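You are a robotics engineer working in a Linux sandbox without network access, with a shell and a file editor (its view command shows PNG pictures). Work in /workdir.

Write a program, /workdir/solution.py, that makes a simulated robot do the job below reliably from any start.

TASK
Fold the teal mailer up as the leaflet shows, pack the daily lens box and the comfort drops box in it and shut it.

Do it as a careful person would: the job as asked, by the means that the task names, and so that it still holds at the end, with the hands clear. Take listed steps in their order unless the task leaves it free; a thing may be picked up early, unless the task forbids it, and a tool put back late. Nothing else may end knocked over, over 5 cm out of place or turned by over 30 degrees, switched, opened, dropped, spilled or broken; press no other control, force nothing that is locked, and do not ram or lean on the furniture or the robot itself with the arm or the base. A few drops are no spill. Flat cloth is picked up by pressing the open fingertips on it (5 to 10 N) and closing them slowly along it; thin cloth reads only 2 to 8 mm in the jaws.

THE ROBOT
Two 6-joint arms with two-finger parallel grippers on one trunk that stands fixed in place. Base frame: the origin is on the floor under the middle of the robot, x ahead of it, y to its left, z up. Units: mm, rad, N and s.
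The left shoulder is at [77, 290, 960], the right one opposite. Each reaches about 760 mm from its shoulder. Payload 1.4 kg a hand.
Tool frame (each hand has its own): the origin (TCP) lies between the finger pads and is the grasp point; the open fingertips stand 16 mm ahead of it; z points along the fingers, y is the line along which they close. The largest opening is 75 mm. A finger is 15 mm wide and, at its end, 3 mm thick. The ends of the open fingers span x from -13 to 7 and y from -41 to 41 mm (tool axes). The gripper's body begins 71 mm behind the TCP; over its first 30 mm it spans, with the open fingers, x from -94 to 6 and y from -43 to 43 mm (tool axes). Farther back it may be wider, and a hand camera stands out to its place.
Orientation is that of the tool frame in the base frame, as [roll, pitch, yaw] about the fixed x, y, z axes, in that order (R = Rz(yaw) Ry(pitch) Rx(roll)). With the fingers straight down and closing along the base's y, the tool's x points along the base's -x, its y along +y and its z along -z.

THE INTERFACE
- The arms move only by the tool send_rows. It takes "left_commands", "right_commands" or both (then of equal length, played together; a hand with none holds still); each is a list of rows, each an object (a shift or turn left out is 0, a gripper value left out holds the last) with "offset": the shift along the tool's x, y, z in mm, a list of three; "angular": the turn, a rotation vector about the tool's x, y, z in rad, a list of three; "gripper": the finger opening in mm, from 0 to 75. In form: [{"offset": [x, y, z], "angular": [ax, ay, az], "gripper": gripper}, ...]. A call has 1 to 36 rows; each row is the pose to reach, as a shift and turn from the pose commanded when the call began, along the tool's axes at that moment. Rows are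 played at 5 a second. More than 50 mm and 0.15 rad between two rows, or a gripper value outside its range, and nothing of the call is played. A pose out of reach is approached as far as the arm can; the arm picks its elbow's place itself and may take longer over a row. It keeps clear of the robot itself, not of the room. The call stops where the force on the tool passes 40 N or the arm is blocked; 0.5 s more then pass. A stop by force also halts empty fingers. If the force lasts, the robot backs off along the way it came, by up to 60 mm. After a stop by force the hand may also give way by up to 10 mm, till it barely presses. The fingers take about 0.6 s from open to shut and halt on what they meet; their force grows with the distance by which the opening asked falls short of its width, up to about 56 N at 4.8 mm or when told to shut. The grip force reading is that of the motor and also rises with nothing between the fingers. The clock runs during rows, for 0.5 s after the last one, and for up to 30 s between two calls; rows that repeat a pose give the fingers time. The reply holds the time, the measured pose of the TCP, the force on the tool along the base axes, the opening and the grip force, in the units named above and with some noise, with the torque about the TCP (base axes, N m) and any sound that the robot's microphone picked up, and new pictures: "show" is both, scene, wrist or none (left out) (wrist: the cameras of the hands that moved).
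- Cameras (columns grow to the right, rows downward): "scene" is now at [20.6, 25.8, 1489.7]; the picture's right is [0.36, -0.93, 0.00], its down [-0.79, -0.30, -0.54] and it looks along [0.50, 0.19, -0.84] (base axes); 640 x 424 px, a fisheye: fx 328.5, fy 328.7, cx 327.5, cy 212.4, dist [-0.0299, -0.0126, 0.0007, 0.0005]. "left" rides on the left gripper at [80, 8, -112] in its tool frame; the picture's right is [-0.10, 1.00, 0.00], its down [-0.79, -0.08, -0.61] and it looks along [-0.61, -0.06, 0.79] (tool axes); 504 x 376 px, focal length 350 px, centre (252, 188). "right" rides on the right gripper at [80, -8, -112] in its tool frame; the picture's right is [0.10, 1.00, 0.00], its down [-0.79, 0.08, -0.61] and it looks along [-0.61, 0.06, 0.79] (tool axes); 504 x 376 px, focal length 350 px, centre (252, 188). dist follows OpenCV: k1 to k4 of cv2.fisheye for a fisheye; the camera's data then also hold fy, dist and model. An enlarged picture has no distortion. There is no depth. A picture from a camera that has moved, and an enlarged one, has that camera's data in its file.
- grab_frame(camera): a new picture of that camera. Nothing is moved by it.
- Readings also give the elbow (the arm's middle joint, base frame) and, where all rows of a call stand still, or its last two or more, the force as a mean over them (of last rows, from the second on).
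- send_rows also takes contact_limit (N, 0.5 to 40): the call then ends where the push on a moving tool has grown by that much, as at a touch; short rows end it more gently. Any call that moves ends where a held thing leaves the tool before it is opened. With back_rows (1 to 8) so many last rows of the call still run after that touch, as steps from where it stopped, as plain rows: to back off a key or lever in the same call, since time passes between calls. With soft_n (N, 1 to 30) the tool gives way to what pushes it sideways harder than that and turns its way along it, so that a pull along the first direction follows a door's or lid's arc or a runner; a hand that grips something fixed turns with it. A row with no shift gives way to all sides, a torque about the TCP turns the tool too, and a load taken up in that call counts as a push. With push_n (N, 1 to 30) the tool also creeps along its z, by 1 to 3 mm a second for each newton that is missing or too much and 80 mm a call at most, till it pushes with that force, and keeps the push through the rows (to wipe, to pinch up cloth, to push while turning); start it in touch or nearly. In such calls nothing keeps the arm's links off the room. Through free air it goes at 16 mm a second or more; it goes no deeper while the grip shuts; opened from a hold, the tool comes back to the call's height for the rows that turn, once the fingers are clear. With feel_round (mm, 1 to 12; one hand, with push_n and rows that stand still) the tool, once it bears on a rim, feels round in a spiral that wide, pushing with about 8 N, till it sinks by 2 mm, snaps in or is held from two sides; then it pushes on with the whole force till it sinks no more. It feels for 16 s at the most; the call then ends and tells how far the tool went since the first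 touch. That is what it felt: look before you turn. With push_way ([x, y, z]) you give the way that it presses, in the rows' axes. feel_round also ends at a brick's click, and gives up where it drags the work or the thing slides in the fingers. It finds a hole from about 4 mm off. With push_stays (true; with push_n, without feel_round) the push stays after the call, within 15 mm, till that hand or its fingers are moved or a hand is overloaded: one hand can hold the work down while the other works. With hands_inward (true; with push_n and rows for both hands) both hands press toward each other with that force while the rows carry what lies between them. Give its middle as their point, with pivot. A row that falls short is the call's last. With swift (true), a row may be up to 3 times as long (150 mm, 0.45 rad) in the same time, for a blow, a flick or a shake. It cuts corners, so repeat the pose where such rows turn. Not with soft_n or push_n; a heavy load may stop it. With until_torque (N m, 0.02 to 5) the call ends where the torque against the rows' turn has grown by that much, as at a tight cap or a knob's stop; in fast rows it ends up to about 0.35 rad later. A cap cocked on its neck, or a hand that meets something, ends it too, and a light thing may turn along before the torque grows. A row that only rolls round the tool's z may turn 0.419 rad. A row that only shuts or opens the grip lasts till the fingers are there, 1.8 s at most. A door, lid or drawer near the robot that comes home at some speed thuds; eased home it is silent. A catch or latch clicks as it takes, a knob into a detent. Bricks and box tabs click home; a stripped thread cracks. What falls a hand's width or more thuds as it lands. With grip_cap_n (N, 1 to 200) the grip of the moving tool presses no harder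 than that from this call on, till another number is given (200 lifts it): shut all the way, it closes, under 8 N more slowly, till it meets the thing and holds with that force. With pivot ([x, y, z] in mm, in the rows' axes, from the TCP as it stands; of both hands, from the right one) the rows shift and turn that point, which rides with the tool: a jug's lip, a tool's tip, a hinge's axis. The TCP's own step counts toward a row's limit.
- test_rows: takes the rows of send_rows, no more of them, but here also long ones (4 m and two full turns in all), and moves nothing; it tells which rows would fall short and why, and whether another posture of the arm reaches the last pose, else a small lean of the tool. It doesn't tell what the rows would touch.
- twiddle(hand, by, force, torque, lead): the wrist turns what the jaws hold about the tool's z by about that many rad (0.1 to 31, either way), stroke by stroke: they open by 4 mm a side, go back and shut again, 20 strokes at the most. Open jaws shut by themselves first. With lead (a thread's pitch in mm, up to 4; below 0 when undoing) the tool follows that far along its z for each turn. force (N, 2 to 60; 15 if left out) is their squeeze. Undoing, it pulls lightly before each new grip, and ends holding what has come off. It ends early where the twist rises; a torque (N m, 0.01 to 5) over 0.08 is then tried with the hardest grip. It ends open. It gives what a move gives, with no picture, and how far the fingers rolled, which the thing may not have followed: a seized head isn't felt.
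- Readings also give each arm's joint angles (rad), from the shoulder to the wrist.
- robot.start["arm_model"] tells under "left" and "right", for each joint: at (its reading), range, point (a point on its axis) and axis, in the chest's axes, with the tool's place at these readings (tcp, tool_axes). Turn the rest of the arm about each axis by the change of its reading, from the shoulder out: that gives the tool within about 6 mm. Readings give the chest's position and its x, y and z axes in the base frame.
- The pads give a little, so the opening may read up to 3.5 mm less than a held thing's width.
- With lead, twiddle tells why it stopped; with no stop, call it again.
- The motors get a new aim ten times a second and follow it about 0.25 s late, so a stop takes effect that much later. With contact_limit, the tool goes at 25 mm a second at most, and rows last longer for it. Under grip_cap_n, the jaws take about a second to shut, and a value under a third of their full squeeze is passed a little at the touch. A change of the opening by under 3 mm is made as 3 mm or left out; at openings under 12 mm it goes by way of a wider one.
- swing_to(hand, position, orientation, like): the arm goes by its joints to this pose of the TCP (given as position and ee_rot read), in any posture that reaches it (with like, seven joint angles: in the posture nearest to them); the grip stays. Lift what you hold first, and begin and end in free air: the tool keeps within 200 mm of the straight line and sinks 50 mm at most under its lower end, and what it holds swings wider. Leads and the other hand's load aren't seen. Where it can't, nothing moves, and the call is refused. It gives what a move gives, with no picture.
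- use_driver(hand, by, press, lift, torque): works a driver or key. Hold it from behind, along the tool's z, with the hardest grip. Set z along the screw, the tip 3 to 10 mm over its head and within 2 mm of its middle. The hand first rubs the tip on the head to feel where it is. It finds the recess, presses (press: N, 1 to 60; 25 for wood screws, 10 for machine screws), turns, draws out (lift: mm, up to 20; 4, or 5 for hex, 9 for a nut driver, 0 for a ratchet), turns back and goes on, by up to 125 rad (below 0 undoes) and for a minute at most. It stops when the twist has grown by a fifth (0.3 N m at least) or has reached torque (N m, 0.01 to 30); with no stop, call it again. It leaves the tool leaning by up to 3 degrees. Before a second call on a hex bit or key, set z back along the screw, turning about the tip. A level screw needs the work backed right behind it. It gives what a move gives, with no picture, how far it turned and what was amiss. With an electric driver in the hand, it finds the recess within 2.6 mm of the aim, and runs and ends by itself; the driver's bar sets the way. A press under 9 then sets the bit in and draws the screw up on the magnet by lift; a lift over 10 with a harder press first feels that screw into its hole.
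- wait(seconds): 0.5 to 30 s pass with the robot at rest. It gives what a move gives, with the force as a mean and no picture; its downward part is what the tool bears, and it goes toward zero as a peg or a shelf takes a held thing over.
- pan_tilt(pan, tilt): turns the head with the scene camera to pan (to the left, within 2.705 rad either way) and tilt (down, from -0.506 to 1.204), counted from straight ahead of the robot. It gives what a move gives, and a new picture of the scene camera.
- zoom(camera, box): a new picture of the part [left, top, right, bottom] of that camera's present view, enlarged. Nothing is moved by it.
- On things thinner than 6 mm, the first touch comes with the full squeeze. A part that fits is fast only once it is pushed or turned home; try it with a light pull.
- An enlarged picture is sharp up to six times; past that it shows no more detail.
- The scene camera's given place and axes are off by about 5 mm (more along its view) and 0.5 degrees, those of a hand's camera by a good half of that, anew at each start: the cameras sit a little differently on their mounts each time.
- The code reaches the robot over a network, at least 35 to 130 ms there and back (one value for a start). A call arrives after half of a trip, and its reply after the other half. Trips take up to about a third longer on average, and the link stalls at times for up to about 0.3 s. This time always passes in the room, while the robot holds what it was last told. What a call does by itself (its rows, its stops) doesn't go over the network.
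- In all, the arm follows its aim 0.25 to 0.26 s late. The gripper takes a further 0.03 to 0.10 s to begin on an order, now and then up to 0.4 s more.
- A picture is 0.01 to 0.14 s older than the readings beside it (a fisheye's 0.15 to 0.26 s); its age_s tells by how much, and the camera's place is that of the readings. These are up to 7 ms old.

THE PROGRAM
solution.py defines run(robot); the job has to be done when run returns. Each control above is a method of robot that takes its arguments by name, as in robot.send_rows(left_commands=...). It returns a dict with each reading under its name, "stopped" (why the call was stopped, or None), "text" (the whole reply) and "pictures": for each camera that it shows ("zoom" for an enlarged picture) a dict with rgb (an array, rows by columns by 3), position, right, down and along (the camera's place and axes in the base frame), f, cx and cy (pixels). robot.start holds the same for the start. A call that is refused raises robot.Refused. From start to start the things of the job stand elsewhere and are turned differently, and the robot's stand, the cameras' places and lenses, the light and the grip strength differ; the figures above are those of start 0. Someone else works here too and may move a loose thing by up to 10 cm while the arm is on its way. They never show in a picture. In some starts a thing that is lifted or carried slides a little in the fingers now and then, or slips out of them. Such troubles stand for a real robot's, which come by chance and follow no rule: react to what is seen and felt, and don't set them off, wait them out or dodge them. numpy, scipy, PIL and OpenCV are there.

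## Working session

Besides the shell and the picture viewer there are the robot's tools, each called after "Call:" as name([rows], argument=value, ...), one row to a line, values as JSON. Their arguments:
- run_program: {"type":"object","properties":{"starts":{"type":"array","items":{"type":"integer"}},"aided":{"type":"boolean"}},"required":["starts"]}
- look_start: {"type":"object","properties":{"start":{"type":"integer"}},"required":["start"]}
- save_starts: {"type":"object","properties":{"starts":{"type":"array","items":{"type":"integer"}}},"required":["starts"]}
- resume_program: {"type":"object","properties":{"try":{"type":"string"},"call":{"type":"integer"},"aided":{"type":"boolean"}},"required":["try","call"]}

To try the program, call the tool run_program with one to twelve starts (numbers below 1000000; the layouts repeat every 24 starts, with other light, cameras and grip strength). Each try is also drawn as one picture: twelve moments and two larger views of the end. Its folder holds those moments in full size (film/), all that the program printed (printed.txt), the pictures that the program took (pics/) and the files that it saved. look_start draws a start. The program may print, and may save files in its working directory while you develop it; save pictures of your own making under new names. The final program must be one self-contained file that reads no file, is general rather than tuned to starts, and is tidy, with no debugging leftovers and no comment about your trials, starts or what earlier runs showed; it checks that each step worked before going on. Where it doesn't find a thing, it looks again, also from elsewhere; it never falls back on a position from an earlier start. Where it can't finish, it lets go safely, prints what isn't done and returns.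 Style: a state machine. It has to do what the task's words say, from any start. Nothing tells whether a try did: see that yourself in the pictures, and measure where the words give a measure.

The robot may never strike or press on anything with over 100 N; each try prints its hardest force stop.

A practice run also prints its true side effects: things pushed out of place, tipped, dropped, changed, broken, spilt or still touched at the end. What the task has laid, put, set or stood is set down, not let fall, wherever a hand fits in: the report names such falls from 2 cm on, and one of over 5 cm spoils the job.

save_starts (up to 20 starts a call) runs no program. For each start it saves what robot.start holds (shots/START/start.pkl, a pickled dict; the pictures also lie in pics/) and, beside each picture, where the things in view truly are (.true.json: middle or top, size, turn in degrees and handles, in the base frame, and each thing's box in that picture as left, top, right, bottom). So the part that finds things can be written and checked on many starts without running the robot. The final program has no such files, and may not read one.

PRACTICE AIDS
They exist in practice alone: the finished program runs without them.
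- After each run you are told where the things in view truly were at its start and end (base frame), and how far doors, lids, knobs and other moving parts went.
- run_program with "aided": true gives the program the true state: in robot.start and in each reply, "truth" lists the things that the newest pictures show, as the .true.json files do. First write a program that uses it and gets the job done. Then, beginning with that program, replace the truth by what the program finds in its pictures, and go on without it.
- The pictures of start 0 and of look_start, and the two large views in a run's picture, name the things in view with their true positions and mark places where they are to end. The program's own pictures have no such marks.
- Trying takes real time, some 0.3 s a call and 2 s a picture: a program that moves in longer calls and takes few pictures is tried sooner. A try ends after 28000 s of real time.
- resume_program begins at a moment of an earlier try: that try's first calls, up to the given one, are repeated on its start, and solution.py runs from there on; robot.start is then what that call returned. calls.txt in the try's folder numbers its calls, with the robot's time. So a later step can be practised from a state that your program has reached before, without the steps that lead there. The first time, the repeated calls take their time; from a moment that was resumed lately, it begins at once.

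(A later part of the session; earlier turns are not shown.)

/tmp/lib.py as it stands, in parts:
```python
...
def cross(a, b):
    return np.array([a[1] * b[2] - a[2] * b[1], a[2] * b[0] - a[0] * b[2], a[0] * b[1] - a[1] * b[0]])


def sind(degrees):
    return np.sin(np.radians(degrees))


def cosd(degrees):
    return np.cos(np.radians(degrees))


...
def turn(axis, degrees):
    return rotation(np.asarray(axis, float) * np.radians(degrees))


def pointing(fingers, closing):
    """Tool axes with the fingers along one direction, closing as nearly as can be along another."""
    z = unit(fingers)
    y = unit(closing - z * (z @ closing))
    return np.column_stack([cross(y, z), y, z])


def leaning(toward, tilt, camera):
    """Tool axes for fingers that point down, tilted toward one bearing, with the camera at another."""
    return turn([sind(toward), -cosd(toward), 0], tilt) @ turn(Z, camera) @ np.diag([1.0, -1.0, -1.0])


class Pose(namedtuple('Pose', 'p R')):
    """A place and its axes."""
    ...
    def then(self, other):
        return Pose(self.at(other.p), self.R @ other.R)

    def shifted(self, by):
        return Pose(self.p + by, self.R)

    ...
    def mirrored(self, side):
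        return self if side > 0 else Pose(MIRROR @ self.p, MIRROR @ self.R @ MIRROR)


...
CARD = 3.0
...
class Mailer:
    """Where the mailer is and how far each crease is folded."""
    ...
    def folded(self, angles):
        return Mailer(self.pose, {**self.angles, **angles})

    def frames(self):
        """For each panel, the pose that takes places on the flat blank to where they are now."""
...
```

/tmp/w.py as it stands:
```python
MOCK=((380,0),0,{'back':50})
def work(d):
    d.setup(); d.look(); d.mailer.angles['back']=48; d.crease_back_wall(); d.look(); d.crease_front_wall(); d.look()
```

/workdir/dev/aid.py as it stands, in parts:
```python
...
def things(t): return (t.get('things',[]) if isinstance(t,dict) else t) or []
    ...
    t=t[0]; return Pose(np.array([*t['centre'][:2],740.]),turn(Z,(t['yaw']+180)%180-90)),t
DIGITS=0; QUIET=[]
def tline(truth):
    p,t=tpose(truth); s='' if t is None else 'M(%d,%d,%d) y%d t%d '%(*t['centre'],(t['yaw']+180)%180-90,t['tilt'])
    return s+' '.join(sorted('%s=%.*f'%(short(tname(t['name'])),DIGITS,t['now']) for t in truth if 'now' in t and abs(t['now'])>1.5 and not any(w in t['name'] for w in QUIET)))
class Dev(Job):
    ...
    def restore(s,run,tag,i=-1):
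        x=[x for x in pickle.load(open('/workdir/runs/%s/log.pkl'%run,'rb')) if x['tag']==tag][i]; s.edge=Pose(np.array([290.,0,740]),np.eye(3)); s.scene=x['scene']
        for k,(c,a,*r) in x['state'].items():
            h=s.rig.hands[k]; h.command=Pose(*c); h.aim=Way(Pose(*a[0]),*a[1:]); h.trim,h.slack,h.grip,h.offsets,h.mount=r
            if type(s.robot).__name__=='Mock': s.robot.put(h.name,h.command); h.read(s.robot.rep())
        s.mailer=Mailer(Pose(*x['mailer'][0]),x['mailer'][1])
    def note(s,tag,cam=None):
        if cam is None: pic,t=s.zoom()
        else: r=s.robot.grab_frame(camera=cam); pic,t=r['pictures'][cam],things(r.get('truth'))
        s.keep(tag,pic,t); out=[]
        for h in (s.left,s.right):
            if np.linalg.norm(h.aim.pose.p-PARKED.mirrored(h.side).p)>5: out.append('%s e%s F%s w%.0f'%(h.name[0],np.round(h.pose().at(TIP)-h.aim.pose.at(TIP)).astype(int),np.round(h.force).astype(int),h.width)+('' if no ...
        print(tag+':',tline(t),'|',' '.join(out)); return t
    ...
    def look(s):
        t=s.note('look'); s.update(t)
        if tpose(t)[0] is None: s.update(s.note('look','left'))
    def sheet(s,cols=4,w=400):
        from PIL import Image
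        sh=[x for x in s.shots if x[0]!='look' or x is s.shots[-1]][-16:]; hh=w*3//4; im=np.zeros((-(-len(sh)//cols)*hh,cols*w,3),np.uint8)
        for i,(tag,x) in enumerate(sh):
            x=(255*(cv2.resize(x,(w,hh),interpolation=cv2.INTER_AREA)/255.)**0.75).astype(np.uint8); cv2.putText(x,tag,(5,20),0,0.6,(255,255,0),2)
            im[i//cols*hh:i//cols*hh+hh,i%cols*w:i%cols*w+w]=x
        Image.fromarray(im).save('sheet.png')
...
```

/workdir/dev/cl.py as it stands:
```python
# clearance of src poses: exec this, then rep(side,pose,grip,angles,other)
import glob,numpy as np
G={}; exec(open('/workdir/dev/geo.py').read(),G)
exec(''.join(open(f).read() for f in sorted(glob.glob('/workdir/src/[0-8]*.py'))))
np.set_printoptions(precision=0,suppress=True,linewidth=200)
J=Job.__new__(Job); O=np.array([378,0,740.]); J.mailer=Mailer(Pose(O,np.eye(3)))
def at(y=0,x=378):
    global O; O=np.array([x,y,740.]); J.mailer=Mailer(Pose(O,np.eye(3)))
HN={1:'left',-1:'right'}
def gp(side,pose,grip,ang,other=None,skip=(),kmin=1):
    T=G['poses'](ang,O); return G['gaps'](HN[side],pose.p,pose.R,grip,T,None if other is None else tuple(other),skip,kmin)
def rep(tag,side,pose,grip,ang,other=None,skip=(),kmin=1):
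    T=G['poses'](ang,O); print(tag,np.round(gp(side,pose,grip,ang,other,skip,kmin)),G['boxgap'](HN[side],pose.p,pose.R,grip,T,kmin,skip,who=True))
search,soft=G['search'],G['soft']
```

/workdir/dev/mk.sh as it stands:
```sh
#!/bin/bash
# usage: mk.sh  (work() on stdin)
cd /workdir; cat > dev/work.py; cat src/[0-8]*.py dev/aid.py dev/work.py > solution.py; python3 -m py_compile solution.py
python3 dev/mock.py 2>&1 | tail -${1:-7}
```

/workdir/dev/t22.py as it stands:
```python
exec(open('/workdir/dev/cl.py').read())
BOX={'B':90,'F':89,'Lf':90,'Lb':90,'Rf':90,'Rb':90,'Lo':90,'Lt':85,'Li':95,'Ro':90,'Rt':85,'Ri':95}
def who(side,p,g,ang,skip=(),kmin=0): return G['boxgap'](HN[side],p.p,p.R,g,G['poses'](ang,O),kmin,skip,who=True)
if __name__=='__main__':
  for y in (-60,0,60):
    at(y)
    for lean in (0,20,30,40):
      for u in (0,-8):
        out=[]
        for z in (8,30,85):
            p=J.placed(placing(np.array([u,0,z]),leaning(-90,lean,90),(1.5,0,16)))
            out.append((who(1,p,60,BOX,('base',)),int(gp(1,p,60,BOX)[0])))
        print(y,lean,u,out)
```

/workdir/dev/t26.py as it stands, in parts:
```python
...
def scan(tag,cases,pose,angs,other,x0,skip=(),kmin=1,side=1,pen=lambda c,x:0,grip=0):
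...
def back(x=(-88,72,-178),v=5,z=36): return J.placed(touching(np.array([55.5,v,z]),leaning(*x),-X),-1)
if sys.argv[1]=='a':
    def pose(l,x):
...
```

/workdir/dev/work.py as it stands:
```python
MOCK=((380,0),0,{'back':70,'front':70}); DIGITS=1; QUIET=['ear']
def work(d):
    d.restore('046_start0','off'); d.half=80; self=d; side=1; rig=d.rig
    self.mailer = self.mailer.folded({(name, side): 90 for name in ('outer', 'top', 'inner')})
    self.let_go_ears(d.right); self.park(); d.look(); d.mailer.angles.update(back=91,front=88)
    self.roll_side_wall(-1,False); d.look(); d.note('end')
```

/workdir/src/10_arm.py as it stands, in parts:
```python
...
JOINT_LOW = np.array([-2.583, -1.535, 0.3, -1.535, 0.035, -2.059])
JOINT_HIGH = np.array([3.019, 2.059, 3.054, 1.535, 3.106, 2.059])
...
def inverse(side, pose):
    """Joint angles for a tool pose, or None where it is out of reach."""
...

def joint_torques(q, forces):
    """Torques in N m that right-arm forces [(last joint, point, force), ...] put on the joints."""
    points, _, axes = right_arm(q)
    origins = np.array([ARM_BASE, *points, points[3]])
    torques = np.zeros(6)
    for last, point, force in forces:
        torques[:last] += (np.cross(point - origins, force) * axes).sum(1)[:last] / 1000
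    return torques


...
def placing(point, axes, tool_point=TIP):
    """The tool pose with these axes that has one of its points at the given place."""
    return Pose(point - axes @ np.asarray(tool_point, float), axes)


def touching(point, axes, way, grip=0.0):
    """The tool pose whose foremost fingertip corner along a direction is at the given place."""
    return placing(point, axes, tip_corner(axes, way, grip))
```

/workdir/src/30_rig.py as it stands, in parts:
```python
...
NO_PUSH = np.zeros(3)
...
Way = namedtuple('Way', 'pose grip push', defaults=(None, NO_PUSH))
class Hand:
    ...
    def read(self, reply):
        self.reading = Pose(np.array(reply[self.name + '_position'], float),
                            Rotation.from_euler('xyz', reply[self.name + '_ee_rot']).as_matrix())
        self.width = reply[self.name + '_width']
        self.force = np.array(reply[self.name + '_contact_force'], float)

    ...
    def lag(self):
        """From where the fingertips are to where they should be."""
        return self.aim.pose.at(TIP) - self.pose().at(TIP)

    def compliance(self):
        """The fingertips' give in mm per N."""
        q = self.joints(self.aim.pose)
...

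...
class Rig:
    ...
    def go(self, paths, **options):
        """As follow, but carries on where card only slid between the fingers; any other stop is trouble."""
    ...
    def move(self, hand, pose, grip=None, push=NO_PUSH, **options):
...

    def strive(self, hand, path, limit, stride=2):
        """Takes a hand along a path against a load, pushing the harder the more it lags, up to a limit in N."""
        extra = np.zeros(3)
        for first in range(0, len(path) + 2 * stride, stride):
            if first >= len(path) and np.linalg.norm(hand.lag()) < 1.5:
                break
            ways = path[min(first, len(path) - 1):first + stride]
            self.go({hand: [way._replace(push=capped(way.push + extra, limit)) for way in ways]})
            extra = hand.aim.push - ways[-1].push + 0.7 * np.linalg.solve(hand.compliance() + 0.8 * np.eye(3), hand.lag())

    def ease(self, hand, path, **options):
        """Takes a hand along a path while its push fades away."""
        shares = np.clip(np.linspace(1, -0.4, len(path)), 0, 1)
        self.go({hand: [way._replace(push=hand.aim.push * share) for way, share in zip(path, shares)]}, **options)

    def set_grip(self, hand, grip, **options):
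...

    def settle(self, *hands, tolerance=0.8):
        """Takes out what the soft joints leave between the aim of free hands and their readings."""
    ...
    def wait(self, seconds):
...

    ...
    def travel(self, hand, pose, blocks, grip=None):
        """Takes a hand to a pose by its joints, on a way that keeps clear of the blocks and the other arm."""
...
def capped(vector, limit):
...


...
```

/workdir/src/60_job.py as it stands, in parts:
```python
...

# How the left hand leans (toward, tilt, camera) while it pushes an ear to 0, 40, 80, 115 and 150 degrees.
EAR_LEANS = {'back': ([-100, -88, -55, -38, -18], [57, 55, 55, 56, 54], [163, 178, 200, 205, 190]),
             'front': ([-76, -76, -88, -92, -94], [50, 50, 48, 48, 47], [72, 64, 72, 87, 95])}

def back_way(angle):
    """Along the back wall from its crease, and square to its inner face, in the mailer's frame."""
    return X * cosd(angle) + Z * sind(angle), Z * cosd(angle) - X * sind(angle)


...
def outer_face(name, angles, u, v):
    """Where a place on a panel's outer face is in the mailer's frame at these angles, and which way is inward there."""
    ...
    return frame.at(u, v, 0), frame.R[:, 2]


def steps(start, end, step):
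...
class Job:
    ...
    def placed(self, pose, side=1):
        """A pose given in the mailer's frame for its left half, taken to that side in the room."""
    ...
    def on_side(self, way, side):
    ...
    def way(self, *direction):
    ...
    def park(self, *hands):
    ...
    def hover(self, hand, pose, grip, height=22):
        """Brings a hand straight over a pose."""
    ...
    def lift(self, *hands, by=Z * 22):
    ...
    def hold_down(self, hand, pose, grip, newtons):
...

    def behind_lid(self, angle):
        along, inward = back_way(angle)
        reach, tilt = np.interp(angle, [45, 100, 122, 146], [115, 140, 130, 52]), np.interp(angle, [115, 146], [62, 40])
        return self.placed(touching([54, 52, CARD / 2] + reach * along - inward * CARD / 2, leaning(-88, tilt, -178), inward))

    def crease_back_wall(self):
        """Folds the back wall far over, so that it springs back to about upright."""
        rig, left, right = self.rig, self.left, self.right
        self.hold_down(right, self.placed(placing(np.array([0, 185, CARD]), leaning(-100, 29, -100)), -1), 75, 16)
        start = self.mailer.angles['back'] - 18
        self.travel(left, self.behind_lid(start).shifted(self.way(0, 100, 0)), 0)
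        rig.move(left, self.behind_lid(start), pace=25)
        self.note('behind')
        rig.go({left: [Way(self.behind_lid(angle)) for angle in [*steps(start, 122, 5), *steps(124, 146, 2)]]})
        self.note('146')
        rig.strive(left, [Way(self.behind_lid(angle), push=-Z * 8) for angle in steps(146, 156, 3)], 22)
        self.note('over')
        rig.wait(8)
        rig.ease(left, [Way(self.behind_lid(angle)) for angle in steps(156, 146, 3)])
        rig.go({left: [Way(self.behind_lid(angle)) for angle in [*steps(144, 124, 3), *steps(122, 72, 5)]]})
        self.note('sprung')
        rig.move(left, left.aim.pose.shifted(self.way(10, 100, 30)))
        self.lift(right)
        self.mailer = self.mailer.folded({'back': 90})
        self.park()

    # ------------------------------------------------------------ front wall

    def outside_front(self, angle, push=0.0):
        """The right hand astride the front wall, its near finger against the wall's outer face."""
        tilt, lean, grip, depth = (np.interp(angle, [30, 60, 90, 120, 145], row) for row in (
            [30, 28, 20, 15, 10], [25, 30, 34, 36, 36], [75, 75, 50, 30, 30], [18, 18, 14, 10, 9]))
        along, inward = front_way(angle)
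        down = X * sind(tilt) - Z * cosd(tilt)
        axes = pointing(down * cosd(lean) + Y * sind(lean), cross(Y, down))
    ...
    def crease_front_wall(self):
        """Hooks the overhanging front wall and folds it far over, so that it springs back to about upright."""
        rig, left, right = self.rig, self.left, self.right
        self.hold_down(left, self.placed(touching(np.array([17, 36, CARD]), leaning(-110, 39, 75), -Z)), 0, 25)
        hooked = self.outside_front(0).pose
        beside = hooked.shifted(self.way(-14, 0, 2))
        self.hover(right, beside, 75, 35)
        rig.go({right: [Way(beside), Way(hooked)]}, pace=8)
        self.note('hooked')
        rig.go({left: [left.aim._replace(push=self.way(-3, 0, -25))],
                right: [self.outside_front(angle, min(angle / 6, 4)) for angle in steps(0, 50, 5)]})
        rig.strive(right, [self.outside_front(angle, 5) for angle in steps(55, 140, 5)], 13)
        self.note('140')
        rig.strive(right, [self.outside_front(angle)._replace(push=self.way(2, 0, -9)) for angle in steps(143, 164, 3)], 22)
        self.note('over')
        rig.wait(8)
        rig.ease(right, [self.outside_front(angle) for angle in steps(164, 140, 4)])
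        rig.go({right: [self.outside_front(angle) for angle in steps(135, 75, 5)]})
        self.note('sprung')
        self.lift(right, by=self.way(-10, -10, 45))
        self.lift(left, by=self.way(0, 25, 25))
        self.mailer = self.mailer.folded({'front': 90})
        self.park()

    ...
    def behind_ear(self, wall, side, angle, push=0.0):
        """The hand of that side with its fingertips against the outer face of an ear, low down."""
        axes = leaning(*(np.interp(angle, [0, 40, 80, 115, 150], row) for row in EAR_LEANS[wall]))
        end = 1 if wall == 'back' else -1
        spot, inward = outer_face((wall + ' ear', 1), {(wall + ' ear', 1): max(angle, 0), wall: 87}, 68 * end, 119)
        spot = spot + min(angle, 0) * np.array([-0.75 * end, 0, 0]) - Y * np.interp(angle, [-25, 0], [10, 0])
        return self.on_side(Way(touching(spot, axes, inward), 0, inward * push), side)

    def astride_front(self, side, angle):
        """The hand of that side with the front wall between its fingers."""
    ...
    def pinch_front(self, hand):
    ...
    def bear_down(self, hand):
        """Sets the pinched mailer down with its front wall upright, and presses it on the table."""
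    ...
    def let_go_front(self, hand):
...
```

```bash
cd /workdir; mkdir -p dev/old; cp src/60_job.py dev/old/60_job_deep.py
python3 - <<'E'
import re
p='/workdir/src/60_job.py'; s=open(p).read()
s=s.replace("""{'back': ([-100, -88, -55, -38, -18], [57, 55, 55, 56, 54], [163, 178, 200, 205, 190]),""","""{'back': ([-89, -88, -55, -42, -34], [57, 58, 62, 62, 60], [153, 161, 182, 184, 178]),""")
a=s.index("    def behind_lid"); b=s.index("    # ------------------------------------------------------------ front wall")
s=s[:a]+'''    def behind_lid(self, angle):
        along, inward = back_way(angle)
        spot = [54, 55, CARD / 2] + np.interp(angle, [45, 100], [115, 145]) * along - inward * CARD / 2
        return self.placed(touching(spot, leaning(-88, 62, -178), inward))

    def crease_back_wall(self):
        """Folds the back wall far over, so that it springs back to about upright."""
        rig, left, right = self.rig, self.left, self.right
        self.hold_down(right, self.placed(placing(np.array([0, 185, CARD]), leaning(-100, 29, -100)), -1), 75, 16)
        start = self.mailer.angles['back'] - 18
        self.travel(left, self.behind_lid(start).shifted(self.way(0, 100, 0)), 0)
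        rig.move(left, self.behind_lid(start), pace=25)
        self.note('behind')
        rig.go({left: [Way(self.behind_lid(angle)) for angle in steps(start, 147, 5)]})
        self.note('over')
        rig.wait(12)
        rig.go({left: [Way(self.behind_lid(angle)) for angle in steps(147, 68, 5)]})
        self.note('sprung')
        rig.move(left, left.aim.pose.shifted(self.way(10, 100, 30)))
        self.lift(right)
        self.mailer = self.mailer.folded({'back': 81})
        self.park()

'''+s[b:]
s=s.replace("""for angle in steps(143, 164, 3)], 22)""","""for angle in steps(143, 150, 3)], 18)""").replace("steps(164, 140, 4)","steps(150, 140, 4)")
s=s.replace("""wall: 87}, 68 * end, 119)""","""wall: 82 if end > 0 else 87}, 69.5 * end + 1.5, 119)""")
s=s.rstrip('\n')+'\n'
open(p,'w').write(s)
p='/workdir/src/30_rig.py'; s=open(p).read()
a=s.index("    def strive"); b=s.index("    def ease")
s=s[:a]+'''    def strive(self, hand, path, limit, stride=2, helper=None):
        """Takes a hand along a path against a load, pushing the harder the more it lags, up to a limit in N.

        The other hand does the same along the helper path, if there is one.
        """
        paths = {hand: path} if helper is None else {hand: path, self.hands[-hand.side]: helper}
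        extras = {hand: np.zeros(3) for hand in paths}
        for first in range(0, len(path) + 2 * stride, stride):
            if first >= len(path) and all(np.linalg.norm(hand.lag()) < 1.5 for hand in paths):
                break
            legs = {hand: ways[min(first, len(path) - 1):first + stride] for hand, ways in paths.items()}
            self.go({hand: [way._replace(push=capped(way.push + extras[hand], limit)) for way in ways]
                     for hand, ways in legs.items()})
            extras = {hand: hand.aim.push - ways[-1].push + 0.7 * np.linalg.solve(hand.compliance() + 0.8 * np.eye(3), hand.lag())
                      for hand, ways in legs.items()}

'''+s[b:]
open(p,'w').write(s)
E
cat > src/62_close.py <<'E'

    # ------------------------------------------------------------ packing

    def inside_lid(self, side, angle, push=0.0):
        """The hand of that side with its fingertips against the inner face of the lid."""
        spot, inward = outer_face('lid', {'back': 90, 'lid': angle}, 200, 35)
        axes = leaning(*(np.interp(angle, [-45, -20, 0], row) for row in ([-30, -25, -21], [55, 61, 70], [160, 158, 155])))
        return self.on_side(Way(touching(spot + CARD * inward, axes, -inward), 0, -inward * push), side)

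    def open_lid(self, side):
        """Bends the lid back, out of the wrists' way, while the other hand holds the front wall."""
        rig, worker = self.rig, self.rig.hands[side]
        start = self.inside_lid(side, 14).pose
        self.travel(worker, start, 0)
        rig.strive(worker, [self.inside_lid(side, angle, np.clip(-angle / 4, 0, 3)) for angle in steps(7, -42, 7)], 6, stride=3)
        self.note('opened')
        rig.wait(3)
        rig.ease(worker, [self.inside_lid(side, angle) for angle in steps(-42, 0, 7)])
        self.mailer = self.mailer.folded({'lid': -22})

    def pack(self, product, floor):
        """Takes a product by its long sides and sets it down in the mailer, on a floor of that height."""
        rig, hand = self.rig, self.rig.hands[product.side]
        grasp = placing(np.array([0, 17, 4]), leaning(0, 0, 90), (1.5, 0, 16)).mirrored(hand.side)
        found = self.find(product)
        choices = [found.then(Pose(np.zeros(3), turn(Z, half))).then(grasp) for half in (0, 180)]
        pose = max(choices, key=lambda pose: joint_margin(hand.side, pose))
        self.hover(hand, pose, 75, 45)
        rig.settle(hand)
        rig.move(hand, pose, pace=12)
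        rig.settle(hand, tolerance=1.5)
        rig.set_grip(hand, 0, grip_cap_n=10)
        rig.wait(1)
        self.note('gripped')
        self.lift(hand, by=Z * 40)
        goal = self.mailer.pose.then(grasp.shifted(np.array([4, 0, floor])))
        self.travel(hand, goal.shifted(Z * (92 - floor)))
        rig.settle(hand)
        self.note('over')
        rig.move(hand, goal.shifted(Z * 8), pace=15)
        rig.settle(hand)
        rig.move(hand, goal, pace=4, hold=1)
        self.note('down')
        rig.set_grip(hand, product.size[1] + 9, grip_cap_n=200)
        self.lift(hand, by=Z * (80 - floor))
        self.park(hand)

    # ------------------------------------------------------------ wings and tuck

    def behind_wing(self, side, angle, push=0.0):
        """The hand of that side with its fingertips against the outer face of a wing."""
        axes = leaning(*(np.interp(angle, [-30, 0, 40, 80, 115, 150], row) for row in WING_LEANS))
        spot, inward = outer_face(('wing', 1), {'back': 90, 'lid': self.mailer.angles['lid'], ('wing', 1): max(angle, 0)}, 176, 114)
        return self.on_side(Way(touching(spot + min(angle, 0) * 0.7 * inward, axes, inward), 0, inward * push), side)

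    def crease_wing(self, side):
        """Folds a wing far in, so that it springs back to about square, while the other hand holds the front wall."""
        rig, worker = self.rig, self.rig.hands[side]
        start = self.behind_wing(side, -30).pose
        self.travel(worker, start.shifted(self.way(0, 30 * side, 5)), 0)
        rig.move(worker, start, pace=15)
        rig.go({worker: [self.behind_wing(side, angle, np.clip(angle / 6, 0, 3)) for angle in steps(-30, 20, 8)]})
        self.note('20')
        rig.strive(worker, [self.behind_wing(side, angle, 4) for angle in steps(28, 152, 8)], 9, stride=3)
        self.note('over')
        rig.wait(6)
        rig.ease(worker, [self.behind_wing(side, angle) for angle in steps(150, 60, 8)])
        self.lift(worker, by=self.way(-5, 30 * side, 10))
        self.mailer = self.mailer.folded({('wing', side): 88})
        self.note('sprung')

    def astride_tuck(self, side, lid, tuck, push=NO_PUSH):
        """The hand of that side with a corner of the tuck between its fingers."""
        frame = Mailer(Pose(np.zeros(3), np.eye(3)), {'back': 90, 'lid': lid, 'tuck': tuck}).frames()['tuck']
        pose = frame.then(placing(np.array([255, 45, CARD / 2]), pointing([-sind(40), -cosd(40), 0], Z)))
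        return self.on_side(Way(pose, None, np.array(push, float)), side)

    def crease_tuck(self, side):
        """Pinches the tuck and bends it in while the other hand holds the front wall, then draws the lid forward by it."""
        rig, worker, holder = self.rig, self.rig.hands[side], self.rig.hands[-side]
        lid = self.mailer.angles['lid']
        pose = self.astride_tuck(side, lid, 0).pose
        self.travel(worker, pose.shifted(-45 * pose.R[:, 2]), 45)
        rig.move(worker, pose, pace=15)
        rig.settle(worker)
        rig.set_grip(worker, 0)
        self.note('pinched')
        rig.strive(worker, [self.astride_tuck(side, np.interp(tuck, [0, 100], [lid, -24]), tuck) for tuck in steps(8, 100, 8)], 6, stride=4)
        self.note('bent')
        rig.wait(2)
        rig.go({worker: [self.astride_tuck(side, -24 + 19 * share, 100 - 28 * share, -Z * 8 * share) for share in steps(0.2, 1, 0.2)]})
        self.note('up')
        self.let_go_front(holder)
        self.park(holder)
        self.note('free')
        rig.go({worker: [self.astride_tuck(side, lid, np.interp(lid, [-5, 20, 48], [72, 56, 30]), -Z * np.interp(lid, [15, 45], [9, 5]))
                         for lid in steps(0, 48, 4)]})
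        self.note('forward')
        rig.wait(6)
        rig.ease(worker, [self.astride_tuck(side, lid, np.interp(lid, [24, 48], [52, 30])) for lid in steps(48, 24, 4)])
        rig.set_grip(worker, 40)
        self.lift(worker, by=-45 * worker.aim.pose.R[:, 2])
        self.mailer = self.mailer.folded({'lid': 24, 'tuck': 52})
        self.park(worker)
E
python3 - <<'E'
p='/workdir/src/60_job.py'; s=open(p).read()
s=s.replace("""

def back_way""","""# The same for a wing, from -30 degrees on.
WING_LEANS = ([-91, -75, -62, -43, -22, -17], [68, 72, 71, 66, 62, 62], [162, 160, 160, 160, 160, 160])

Product = namedtuple('Product', 'name size side')
LENS = Product('daily lens box', (108, 52, 20), 1)
DROPS = Product('comfort drops box', (90, 45, 19), -1)


def back_way""",1)
open(p,'w').write(s)
p='/workdir/src/10_arm.py'; s=open(p).read()
s=s.replace('''def joint_torques''','''def joint_margin(side, pose):
    """How far the joints are from their limits in a pose."""
    q = inverse(side, pose)
    return -1.0 if q is None else min((q - JOINT_LOW).min(), (JOINT_HIGH - q).min())


def joint_torques''',1)
open(p,'w').write(s)
p='/workdir/dev/aid.py'; s=open(p).read()
s=s.replace("    def sheet(","""    def find(s,product):
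        if type(s.robot).__name__=='Mock': c,yaw={1:((450,282),140),-1:((468,-362),-164)}[product.side]
        else:
            t=[t for t in things(s.robot.grab_frame(camera='scene').get('truth')) if t['name']==product.name][0]; c,yaw=t['centre'][:2],t['yaw']
        return Pose(np.array([*c,740.]),turn(Z,yaw-90))
    def sheet(""",1)
s=s.replace("for t in truth if 'now' in t and abs(t['now'])>1.5 and not any(w in t['name'] for w in QUIET)))","for t in truth if 'now' in t and abs(t['now'])>1.5 and not any(w in t['name'] for w in QUIET)))+''.join(' %s(%d,%d,%d) y%d t%d'%(t['name'][:5],*t['centre'],t['yaw'],t['tilt']) for t in truth if t['name'][:5] in PRODS)")
s=s.replace("DIGITS=0;","PRODS=[]; DIGITS=0;")
open(p,'w').write(s)
E
dev/mk.sh <<'E'
QUIET=['ear','wall']
def work(d):
    global PRODS
    d.restore('047_start0','end'); d.half=100
    d.pinch_front(d.left); d.bear_down(d.left); d.look(); d.open_lid(-1); d.note('lid'); d.let_go_front(d.left); d.park(); d.look()
    PRODS=['daily','comfo']
    d.pack(LENS,3); d.pack(DROPS,23); d.note('packed'); PRODS=[]
    d.look(); d.pinch_front(d.right); d.bear_down(d.right); d.look(); d.crease_wing(1); d.let_go_front(d.right); d.park()
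    d.look(); d.pinch_front(d.left); d.bear_down(d.left); d.look(); d.crease_wing(-1); d.look(); d.crease_tuck(-1); d.note('end')
E
```

```text
  File "<string>", line 1104, in run
  File "<string>", line 1119, in work
  File "<string>", line 999, in crease_tuck
  File "<string>", line 616, in travel
  File "<string>", line 498, in travel
  File "<string>", line 310, in joints
Trouble: a pose is out of the right arm's reach
```

```bash
cd /workdir; cat > dev/t27.py <<'E'
exec(open('/workdir/dev/t22.py').read().split("if __name__")[0])
np.set_printoptions(precision=2)
def pose(l,t,a,s=35,v=45,back=0):
    fr=J.mailer.folded({'back':90,'lid':l,'tuck':t}).frames()['tuck']
    P=fr.then(placing(np.array([219.5+s,v,1.5]),pointing([-sind(a),-cosd(a),0],Z))); return P.shifted(-back*P.R[:,2])
for a in (15,22,30,40):
  for y in (-55,0,55):
    at(y); out=[]
    for l,t,b in ((-22,0,45),(-22,0,0),(-30,0,45),(-23,50,0),(-24,100,0),(-5,72,0),(20,56,0),(48,30,0),(24,52,45)):
        P=pose(l,t,a,back=b); q=G['ik']('left',P.p,P.R)
        if q is None: out.append('--'); continue
        m=np.minimum(q-JOINT_LOW,JOINT_HIGH-q); out.append('j%d %.2f'%(np.argmin(m)+1,m.min()))
    print(a,y,out)
E
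python3 dev/t27.py
```

```text
15 -55 ['j6 -0.24', 'j6 -0.56', 'j6 -0.23', 'j6 -0.12', 'j4 0.30', 'j6 0.25', 'j4 0.07', 'j4 -0.20', 'j4 -0.00']
15 0 ['j5 0.21', 'j6 -0.14', 'j5 0.20', 'j6 0.06', 'j4 0.30', 'j6 0.31', 'j4 0.06', 'j4 -0.24', 'j4 0.05']
15 55 ['j4 -0.00', 'j5 0.22', 'j4 -0.19', 'j5 0.24', 'j5 0.26', 'j5 0.26', 'j4 0.14', 'j4 -0.18', 'j5 0.12']
22 -55 ['j6 -0.02', 'j6 -0.28', 'j6 0.00', 'j6 -0.02', 'j4 0.28', 'j6 0.28', 'j4 0.06', 'j4 -0.23', 'j4 -0.03']
22 0 ['j4 0.32', 'j6 0.06', 'j4 0.08', 'j6 0.15', 'j4 0.28', 'j6 0.34', 'j4 0.04', 'j4 -0.29', 'j4 0.01']
22 55 ['j4 -0.01', 'j4 0.31', 'j4 -0.24', 'j5 0.37', 'j4 0.33', 'j5 0.39', 'j4 0.10', 'j4 -0.26', 'j4 0.21']
30 -55 ['j6 0.08', 'j6 -0.10', 'j6 0.11', 'j6 0.04', 'j4 0.26', 'j6 0.29', 'j4 0.05', 'j4 -0.27', 'j4 -0.06']
30 0 ['j4 0.17', 'j6 0.15', 'j4 -0.12', 'j6 0.19', 'j4 0.25', 'j6 0.35', 'j4 0.02', 'j4 -0.36', 'j4 -0.05']
30 55 ['j4 -0.07', 'j4 0.20', 'j4 -0.36', 'j6 0.40', 'j4 0.28', 'j6 0.44', 'j4 0.06', 'j4 -0.36', 'j4 0.09']
40 -55 ['j4 0.13', 'j6 0.01', '--', 'j6 0.07', 'j4 0.25', 'j6 0.29', 'j4 0.05', 'j4 -0.29', 'j4 -0.07']
40 0 ['j4 -0.02', 'j6 0.20', '--', 'j6 0.20', 'j4 0.22', 'j6 0.35', 'j4 -0.00', 'j4 -0.44', 'j4 -0.12']
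40 55 ['j4 -0.18', 'j4 0.07', '--', 'j6 0.37', 'j4 0.23', 'j3 0.41', 'j4 -0.00', 'j4 -0.51', 'j4 -0.04']
```

```bash
cd /workdir; cat > dev/t28.py <<'E'
exec(open('/workdir/dev/t22.py').read().split("if __name__")[0])
np.set_printoptions(precision=2)
def pose(l,a,cam,r=62,v=56,back=0):
    fr=J.mailer.folded({'back':90,'lid':l}).frames()['lid']
    P=fr.then(placing(np.array([117.5+r,v,1.5]),pointing([-sind(a),-cosd(a),0],Z*cam))); return P.shifted(-back*P.R[:,2])
for cam in (-1,1):
 for a in (10,20,30,40):
  for y in (-55,0,55):
    at(y); out=[]
    for l,b in ((-28,75),(-22,75),(-22,0),(0,0),(0,75),(25,0),(40,0)):
        P=pose(l,a,cam,back=b); q=G['ik']('left',P.p,P.R)
        if q is None: out.append('--'); continue
        m=np.minimum(q-JOINT_LOW,JOINT_HIGH-q); out.append('j%d %.2f'%(np.argmin(m)+1,m.min()))
    P=pose(0,a,cam)
    print(cam,a,y,out,who(1,P,3,dict(BOX,T=100),('lid','Lw')),gp(1,P,3,BOX)[2])
E
python3 dev/t28.py
```

```text
-1 10 -55 ['j5 0.12', 'j5 0.14', 'j5 0.24', 'j5 0.34', 'j5 0.19', 'j5 0.45', 'j4 0.24'] ('T', 5) 51.35516218132989
-1 10 0 ['j4 0.08', 'j5 0.14', 'j5 0.16', 'j5 0.22', 'j5 0.14', 'j5 0.30', 'j4 0.33'] ('T', 5) 51.35516218132989
-1 10 55 ['j4 -0.42', 'j4 -0.31', 'j5 0.13', 'j5 0.15', 'j6 -0.23', 'j5 0.17', 'j5 0.18'] ('T', 5) 51.35516218132989
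-1 20 -55 ['j5 0.27', 'j5 0.29', 'j5 0.33', 'j5 0.47', 'j5 0.36', 'j5 0.63', 'j4 0.49'] ('T', -1) 76.50875448164527
-1 20 0 ['j4 0.03', 'j4 0.22', 'j5 0.29', 'j5 0.38', 'j5 0.32', 'j5 0.50', 'j3 0.44'] ('T', -1) 76.50875448164527
-1 20 55 ['j4 -0.31', 'j4 -0.14', 'j5 0.29', 'j5 0.32', 'j6 0.20', 'j5 0.37', 'j5 0.40'] ('T', -1) 76.50875448164527
-1 30 -55 ['j4 0.13', 'j4 0.36', 'j5 0.47', 'j5 0.62', 'j5 0.54', 'j3 0.74', 'j3 0.52'] ('T', 0) 103.19649772723278
-1 30 0 ['j4 -0.12', 'j4 0.12', 'j5 0.45', 'j5 0.55', 'j5 0.50', 'j3 0.66', 'j3 0.42'] ('T', 0) 103.19649772723278
-1 30 55 ['j4 -0.38', 'j4 -0.12', 'j4 0.34', 'j5 0.51', 'j6 0.43', 'j5 0.59', 'j3 0.38'] ('T', 0) 103.19649772723278
-1 40 -55 ['--', 'j4 0.10', 'j4 0.49', 'j5 0.78', 'j5 0.73', 'j3 0.81', 'j3 0.56'] ('T', 1) 130.60749834422495
-1 40 0 ['--', 'j4 -0.04', 'j4 0.37', 'j5 0.73', 'j5 0.69', 'j3 0.71', 'j3 0.44'] ('T', 1) 130.60749834422495
-1 40 55 ['--', 'j4 -0.20', 'j4 0.23', 'j5 0.69', 'j4 0.52', 'j3 0.66', 'j3 0.37'] ('T', 1) 130.60749834422495
1 10 -55 ['j6 -0.08', 'j6 -0.08', 'j6 -0.83', 'j6 -0.56', 'j6 -0.04', 'j6 -0.27', 'j6 -0.09'] ('T', 28) 45.27988020168618
1 10 0 ['j5 0.16', 'j5 0.16', 'j6 -0.35', 'j6 -0.23', 'j5 0.15', 'j6 -0.06', 'j6 0.06'] ('T', 28) 45.27988020168618
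1 10 55 ['j4 -0.18', 'j4 -0.11', 'j5 0.14', 'j5 0.14', 'j4 0.14', 'j5 0.14', 'j5 0.14'] ('T', 28) 45.27988020168618
1 20 -55 ['j6 0.20', 'j6 0.19', 'j6 -0.33', 'j6 -0.23', 'j6 0.17', 'j6 -0.08', 'j6 0.04'] ('T', 23) 61.54278489106821
1 20 0 ['j4 0.19', 'j5 0.33', 'j6 0.06', 'j6 0.07', 'j5 0.32', 'j6 0.13', 'j6 0.19'] ('T', 23) 61.54278489106821
1 20 55 ['j4 -0.09', 'j4 0.02', 'j5 0.31', 'j5 0.31', 'j5 0.36', 'j5 0.32', 'j5 0.32'] ('T', 23) 61.54278489106821
1 30 -55 ['j6 0.26', 'j6 0.24', 'j6 -0.09', 'j6 -0.08', 'j6 0.21', 'j6 0.01', 'j6 0.09'] ('T', 18) 79.79457393858604
1 30 0 ['j4 0.10', 'j4 0.26', 'j6 0.18', 'j6 0.16', 'j5 0.49', 'j6 0.19', 'j6 0.23'] ('T', 18) 79.79457393858604
1 30 55 ['j4 -0.11', 'j4 0.03', 'j4 0.44', 'j6 0.44', 'j5 0.51', 'j6 0.44', 'j6 0.45'] ('T', 18) 79.79457393858604
1 40 -55 ['j4 0.11', 'j6 0.24', 'j6 0.02', 'j6 -0.01', 'j6 0.19', 'j6 0.03', 'j6 0.10'] ('T', 12) 99.48067596988187
1 40 0 ['j4 -0.04', 'j4 0.15', 'j6 0.22', 'j6 0.18', 'j6 0.41', 'j6 0.19', 'j6 0.23'] ('T', 12) 99.48067596988187
1 40 55 ['j4 -0.19', 'j4 -0.01', 'j4 0.35', 'j6 0.40', 'j4 0.56', 'j6 0.40', 'j6 0.41'] ('T', 12) 99.48067596988187
```

```bash
cd /workdir; cat > dev/t29.py <<'E'
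exec(open('/workdir/dev/t26.py').read().split("if sys.argv")[0])
def hold(l=0,a=20,r=58,v=60):
    fr=Mailer(Pose(np.zeros(3),np.eye(3)),{'back':90,'lid':l}).frames()['lid']
    return J.placed(fr.then(placing(np.array([117.5+r,v,1.5]),pointing([-sind(a),-cosd(a),0],-Z))),-1)
if sys.argv[1]=='a':
    def pose(t,x):
        F=fr('tuck',tuck=max(t,0)); return touching(F.at(219.5+38,-25,min(t,0)*0.7),J.mailer.pose.R@leaning(*x),F.R[:,2])
    scan('tuck',(105,70,40,0,-30),pose,lambda t:dict(BOX,T=t+15 if t>-20 else 0),lambda t:hold(),[-70,50,170.])
    rep('hold',-1,hold(),3,dict(BOX,T=100),None,('lid','Rw'),0)
else:
    for T in (55,):
      for a in (-30,0,40,80,115,150):
        for y in (-55,55):
            at(y); J.mailer=J.mailer.folded({'lid':0}); P=J.behind_wing(1,a).pose
            rep((a,y),1,P,0,dict(BOX,T=T,Lw=a+10 if a>-20 else 0),hold()); rep('    front',1,P,0,dict(BOX,T=T,Lw=a+10 if a>-20 else 0),J.astride_front(-1,87))
      for y in (-55,55):
        at(y)
        for l in (-5,0,8):
          for dz in (0,30,58): rep(('front holder',y,l,dz),-1,J.astride_front(-1,87).shifted(Z*dz),36,dict(BOX,lid=l,T=T,Rw=90),None,('F','base','Rf','Ri','Rt','Ro'))
E
python3 dev/t29.py a > /tmp/a.txt & python3 dev/t29.py b; wait; cat /tmp/a.txt
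```

```text
(-30, -55) [ 30. 219. 116.  28. 171.] ('Lw', 28)
    front [ 30. 219. 116.  28. 166.] ('Lw', 28)
(-30, 55) [ 29. 219. 116.  28. 171.] ('Lw', 28)
    front [ 29. 219. 116.  28. 166.] ('Lw', 28)
(0, -55) [ 41. 174.  92.  20. 170.] ('Lw', 20)
    front [ 41. 174.  92.  20. 153.] ('Lw', 20)
(0, 55) [ 25. 174.  92.  20. 170.] ('Lw', 20)
    front [ 25. 174.  92.  20. 153.] ('Lw', 20)
(40, -55) [ 49. 135.  83.  26. 163.] ('Lw', 26)
    front [ 49. 135.  83.  26. 133.] ('Lw', 26)
(40, 55) [ 40. 135.  83.  26. 163.] ('Lw', 26)
    front [ 40. 135.  83.  26. 133.] ('Lw', 26)
(80, -55) [ 39. 104.  88.  31. 144.] ('Lw', 31)
    front [ 39. 104.  88.  31. 106.] ('Lw', 31)
(80, 55) [ 27. 104.  88.  31. 144.] ('Lw', 31)
    front [ 27. 104.  88.  31. 106.] ('Lw', 31)
(115, -55) [ 51.  87.  94.  14. 122.] ('T', 14)
    front [51. 87. 94. 14. 67.] ('T', 14)
(115, 55) [ 27.  87.  94.  14. 122.] ('T', 14)
    front [27. 87. 94. 14. 66.] ('T', 14)
(150, -55) [ 62.  98.  93.   1. 102.] ('T', 1)
    front [62. 98. 93.  1. 43.] ('T', 1)
(150, 55) [ 35.  98.  93.   1. 102.] ('T', 1)
    front [35. 98. 93.  1. 38.] ('T', 1)
('front holder', -55, -5, 0) [ 56. 124.  59.  12.  99.] ('T', 12)
('front holder', -55, -5, 30) [ 59. 125.  89.  22.  99.] ('Rw', 22)
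('front holder', -55, -5, 58) [ 62. 127. 117.  27.  99.] ('Rw', 27)
('front holder', -55, 0, 0) [ 56. 124.  59.   5.  99.] ('T', 5)
('front holder', -55, 0, 30) [ 59. 125.  89.  16.  99.] ('Rw', 16)
('front holder', -55, 0, 58) [ 62. 127. 117.  21.  99.] ('Rw', 21)
('front holder', -55, 8, 0) [ 56. 124.  59.   1.  99.] ('T', 1)
('front holder', -55, 8, 30) [ 59. 125.  89.   8.  99.] ('Rw', 8)
('front holder', -55, 8, 58) [ 62. 127. 117.   7.  99.] ('T', 7)
('front holder', 55, -5, 0) [ 77. 124.  59.  21.  99.] ('Rw', 21)
('front holder', 55, -5, 30) [ 80. 125.  89.  22.  99.] ('Rw', 22)
('front holder', 55, -5, 58) [ 83. 127. 117.  27.  99.] ('Rw', 27)
('front holder', 55, 0, 0) [ 77. 124.  59.  13.  99.] ('T', 13)
('front holder', 55, 0, 30) [ 80. 125.  89.  16.  99.] ('Rw', 16)
('front holder', 55, 0, 58) [ 83. 127. 117.  21.  99.] ('Rw', 21)
('front holder', 55, 8, 0) [ 77. 124.  59.   7.  99.] ('Rw', 7)
('front holder', 55, 8, 30) [ 80. 125.  89.   8.  99.] ('Rw', 8)
('front holder', 55, 8, 58) [ 83. 127. 117.   7.  99.] ('T', 7)
('tuck', 105, -55, array([-67.,  50., 170.])) [ 92. 130. 181.  31.  49.] ('lid', 31)
('tuck', 105, 55, array([-67.,  50., 170.])) [ 78. 130. 181.  31.  49.] ('lid', 31)
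('tuck', 70, -55, array([-67.,  50., 170.])) [ 92. 142. 203.  31.  56.] ('T', 31)
('tuck', 70, 55, array([-67.,  50., 170.])) [ 78. 142. 203.  31.  56.] ('T', 31)
('tuck', 40, -55, array([-70.,  39., 166.])) [ 72. 182. 226.  30.  56.] ('T', 30)
('tuck', 40, 55, array([-70.,  39., 166.])) [ 73. 182. 226.  30.  56.] ('T', 30)
('tuck', 0, -55, array([-77.,  33., 153.])) [ 26. 229. 236.  21.  58.] ('T', 21)
('tuck', 0, 55, array([-77.,  33., 153.])) [ 47. 229. 236.  21.  58.] ('T', 21)
('tuck', -30, -55, array([-73.,  35., 151.])) [ 25. 239. 235.  22.  63.] ('T', 22)
('tuck', -30, 55, array([-73.,  35., 151.])) [ 51. 239. 235.  22.  63.] ('T', 22)
hold [ 37. 214.  73.   4.  99.] ('T', 4)
```

```bash
cd /workdir; python3 - <<'E'
p='/workdir/src/62_close.py'; s=open(p).read()
a=s.index("    def astride_tuck")
s=s[:a]+'''    def astride_tuck(self, side, lid, tuck):
        """The hand of that side with a corner of the tuck between its fingers."""
        frame = Mailer(Pose(np.zeros(3), np.eye(3)), {'back': 90, 'lid': lid, 'tuck': tuck}).frames()['tuck']
        return self.placed(frame.then(placing(np.array([250, 48, CARD / 2]), pointing([-sind(32), -cosd(32), 0], Z))), side)

    def crease_tuck(self, side):
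        """Pinches the tuck and bends it in, then draws the lid upright by it, while the other hand holds the front wall."""
        rig, worker = self.rig, self.rig.hands[side]
        lid = self.mailer.angles['lid']
        pose = self.astride_tuck(side, lid, 0)
        self.travel(worker, pose.shifted(self.way(0, 36 * side, 0)), 45)
        rig.move(worker, pose, pace=15)
        rig.settle(worker)
        rig.set_grip(worker, 0)
        self.note('pinched')
        rig.strive(worker, [Way(self.astride_tuck(side, np.interp(tuck, [0, 102], [lid, -25]), tuck)) for tuck in steps(8, 102, 8)], 6, stride=4)
        self.note('bent')
        rig.wait(2)
        rig.strive(worker, [Way(self.astride_tuck(side, -25 + 31 * share, 102 - 40 * share)) for share in steps(0.2, 1, 0.2)], 6, stride=3)
        self.note('up')
        rig.wait(5)
        rig.ease(worker, [Way(self.astride_tuck(side, 6 - 12 * share, 62 - 7 * share)) for share in steps(0, 1, 0.25)])
        rig.set_grip(worker, 40)
        self.lift(worker, by=self.way(0, 45 * side, 0))
        self.mailer = self.mailer.folded({'lid': -6, 'tuck': 55})

    # ------------------------------------------------------------ shutting

    def on_tuck(self, side, lid, tuck):
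        """The hand of that side with both fingertips on the tuck, pushing as hard as the two creases call for."""
        slope = lid + tuck - 90
        tilt = np.interp(slope, [-40, 15, 45, 70, 82], [15, 20, 42, 56, 56])
        spot, inward = outer_face('tuck', {'back': 90, 'lid': lid, 'tuck': tuck}, 219.5 + TUCK_REACH, -20)
        rest = self.mailer.angles
        square = CREASE_MOMENT / TUCK_REACH * np.clip((tuck - rest['tuck']) / 48, 0, 1)
        lid_moment = CREASE_MOMENT * np.clip((lid - rest['lid']) / 20, 0, 1)
        along = (lid_moment - square * (TUCK_REACH + 102 * cosd(tuck))) / (102 * sind(tuck))
        push = square * inward + np.clip(along, -square / 2, square / 2) * cross(Y, inward)
        return self.on_side(Way(placing(spot - 5.5 * abs(sind(tilt - slope)) * inward, leaning(0, tilt, 180)), 40, push), side)

    def behind_back_wall(self, side, against=NO_PUSH):
        """The hand of that side with its fingertips behind the back wall, taking what the table does not take of a push."""
        push = self.mailer.pose.R.T @ against
        return self.on_side(Way(touching(np.array([55.5, 20, 50]), leaning(-97, 68, 180), -X), 0,
                                -X * max(push[0] + 0.15 * push[2], 0)), side)

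    def tuck_in(self, side):
        """Swings the lid down by its tuck, which it bends far enough to pass inside the front wall."""
        rig, worker, helper = self.rig, self.rig.hands[side], self.rig.hands[-side]
        lid, tuck = self.mailer.angles['lid'], self.mailer.angles['tuck']
        stop = self.behind_back_wall(-side).pose
        self.travel(helper, stop.shifted(self.way(25, -40 * side, 10)), 0)
        rig.go({helper: [Way(stop.shifted(self.way(8, 0, 0))), Way(stop.shifted(self.way(1, 0, 0)))]}, pace=12)
        self.travel(worker, self.on_tuck(side, lid, tuck).pose.shifted(Z * 25), 40)
        rig.settle(worker, helper)
        for corners in ([(lid, tuck), (lid + 8, 92), (10, 95)], [(10, 95), (30, 95)], [(30, 95), (47, 95)], [(47, 95), (51, 110)],
                        [(51, 110), (61, 110)], [(61, 110), (66, 103)]):
            path = [self.on_tuck(side, *angles) for a, b in zip(corners, corners[1:])
                    for angles in np.linspace(a, b, int(np.abs(np.subtract(b, a)).max() / 4) + 2)]
            rig.strive(worker, path, 14, helper=[self.behind_back_wall(-side, way.push) for way in path])
            self.note('%d,%d' % corners[-1])
        rig.go({worker: [Way(worker.aim.pose), Way(worker.aim.pose.shifted(self.way(-15, 0, 10)))],
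                helper: [Way(helper.aim.pose), Way(helper.aim.pose.shifted(self.way(4, 0, 0)))]}, pace=5)
        self.mailer = self.mailer.folded({'lid': 66, 'tuck': 100})
        self.note('in')

    def on_lid(self, side, lid, push=0.0):
        """The hand of that side with both fingertips on the lid, near its front."""
        spot, inward = outer_face('lid', {'back': 90, 'lid': lid}, 202, 0)
        return self.on_side(Way(touching(spot, leaning(0, 22, 180), inward, 0), 60, -Z * push), side)

    def press_lid(self, side):
        rig, worker = self.rig, self.rig.hands[side]
        lid = self.mailer.angles['lid']
        self.travel(worker, self.on_lid(side, lid).pose.shifted(Z * 20), 60)
        rig.strive(worker, [self.on_lid(side, angle, 4) for angle in steps(lid, 91, 3)], 12)
        self.note('pressed')
        rig.wait(12)
        self.lift(worker, by=Z * 30)
        self.mailer = self.mailer.folded({'lid': 90, 'tuck': 90})
        self.note('shut')
'''
open(p,'w').write(s)
p='/workdir/src/60_job.py'; s=open(p).read()
s=s.replace("""
# How the left hand leans""","""CREASE_MOMENT = 270.0   # N mm at which the lid's and the tuck's creases yield
TUCK_REACH = 34.0   # how far from its crease the tuck is pushed

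# How the left hand leans""",1)
open(p,'w').write(s)
E
dev/mk.sh <<'E'
QUIET=['ear','wall']
def work(d):
    global PRODS
    d.restore('047_start0','end'); d.half=100
    d.pinch_front(d.left); d.bear_down(d.left); d.look(); d.open_lid(-1); d.note('lid'); d.let_go_front(d.left); d.park(); d.look()
    PRODS=['daily','comfo']
    d.pack(LENS,3); d.pack(DROPS,23); d.note('packed'); PRODS=[]
    d.look(); d.pinch_front(d.right); d.bear_down(d.right); d.look(); d.crease_wing(1); d.let_go_front(d.right); d.park()
    d.look(); d.pinch_front(d.left); d.bear_down(d.left); d.look(); d.crease_wing(-1); d.look(); d.crease_tuck(-1); d.let_go_front(d.left); d.park(); d.look(); d.note('ready')
    d.tuck_in(1); d.press_lid(1); d.park(); d.rig.wait(20); d.note('end')
E
```

```text
  File "<string>", line 1154, in run
  File "<string>", line 1170, in work
  File "<string>", line 1043, in tuck_in
  File "<string>", line 618, in travel
  File "<string>", line 498, in travel
  File "<string>", line 310, in joints
Trouble: a pose is out of the left arm's reach
```

```bash
cd /workdir; cat > dev/t30.py <<'E'
exec(open('/workdir/dev/t22.py').read().split("if __name__")[0])
np.set_printoptions(precision=2)
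def pose(lid,tuck,tilt,tw,cam,dz=0):
    spot, inward = outer_face('tuck', {'back': 90, 'lid': lid, 'tuck': tuck}, 219.5 + 34, -20)
    return J.placed(placing(spot+Z*dz,leaning(tw,tilt,cam)))
for c,tilts in (((-6,55),(15,25,35)),((2,92),(20,30)),((30,95),(30,40)),((47,95),(42,)),((51,110),(50,56)),((66,103),(50,56))):
  for tilt in tilts:
    out=[]
    for y in (-55,0,55):
        at(y); P=pose(*c,tilt,0,180,25*(c[0]<0)); q=G['ik']('left',P.p,P.R)
        if q is None: out.append('--'); continue
        m=np.minimum(q-JOINT_LOW,JOINT_HIGH-q); out.append('j%d %.2f'%(np.argmin(m)+1,m.min()))
        out.append(np.round(gp(1,P,40,dict(BOX,lid=c[0],T=c[1],Lw=88,Rw=88),J.behind_back_wall(-1).pose)[1:]).astype(int).tolist())
    print(c,tilt,out)
E
python3 dev/t30.py
```

```text
(-6, 55) 15 ['--', 'j4 0.02', [214, 255, 51, 111], 'j4 0.24', [214, 255, 51, 115]]
(-6, 55) 25 ['--', 'j4 0.36', [185, 252, 48, 111], 'j4 0.49', [185, 252, 48, 115]]
(-6, 55) 35 ['j4 0.44', [158, 247, 44, 91], 'j4 0.62', [158, 247, 44, 110], 'j4 0.73', [158, 247, 44, 115]]
(2, 92) 20 ['j4 0.29', [148, 205, 40, 75], 'j4 0.48', [148, 205, 40, 94], 'j4 0.60', [148, 205, 40, 94]]
(2, 92) 30 ['j4 0.55', [121, 201, 36, 68], 'j4 0.70', [121, 201, 36, 91], 'j4 0.81', [121, 201, 36, 94]]
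(30, 95) 30 ['j4 0.69', [69, 170, 40, 57], 'j4 0.83', [69, 170, 40, 80], 'j4 0.93', [69, 170, 40, 104]]
(30, 95) 40 ['j4 0.88', [44, 164, 42, 65], 'j5 0.97', [44, 164, 42, 84], 'j5 1.01', [44, 164, 42, 109]]
(47, 95) 42 ['j5 0.89', [16, 137, 37, 75], 'j5 0.92', [16, 137, 37, 91], 'j3 0.89', [16, 137, 37, 109]]
(51, 110) 50 ['j5 0.76', [18, 121, 31, 90], 'j5 0.79', [18, 121, 31, 100], 'j3 0.78', [18, 121, 31, 100]]
(51, 110) 56 ['j5 0.66', [25, 117, 34, 100], 'j5 0.69', [25, 117, 34, 100], 'j3 0.70', [25, 117, 34, 100]]
(66, 103) 50 ['j5 0.75', [25, 97, 27, 101], 'j5 0.78', [25, 97, 27, 101], 'j3 0.73', [25, 97, 27, 101]]
(66, 103) 56 ['j5 0.65', [39, 93, 30, 101], 'j5 0.68', [39, 93, 30, 101], 'j3 0.66', [39, 93, 30, 101]]
```

```bash
cd /workdir; sed -i 's/\[15, 20, 42, 56, 56\]/[28, 28, 46, 58, 58]/' src/62_close.py; cp dev/work.py /tmp/w.py; dev/mk.sh < /tmp/w.py
```

```text
  File "<string>", line 1154, in run
  File "<string>", line 1170, in work
  File "<string>", line 1064, in press_lid
  File "<string>", line 618, in travel
  File "<string>", line 498, in travel
  File "<string>", line 557, in plan_route
Trouble: no free way for the arm
```

```bash
cd /workdir; python3 - <<'E'
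p='/workdir/src/62_close.py'; s=open(p).read()
s=s.replace("""        self.travel(worker, self.on_lid(side, lid).pose.shifted(Z * 20), 60)
""","""        above = self.on_lid(side, lid).pose.shifted(Z * 25)
        rig.go({worker: [Way(worker.aim.pose.shifted(self.way(12, 0, 50))), Way(above, 60)]}, pace=20)
""").replace("leaning(0, 22, 180), inward, 0), 60","leaning(0, 28, 180), inward, 0), 60")
open(p,'w').write(s)
E
dev/mk.sh < /tmp/w.py
```

```text
mock ok 402 calls 248 s; cpu 3.7
```

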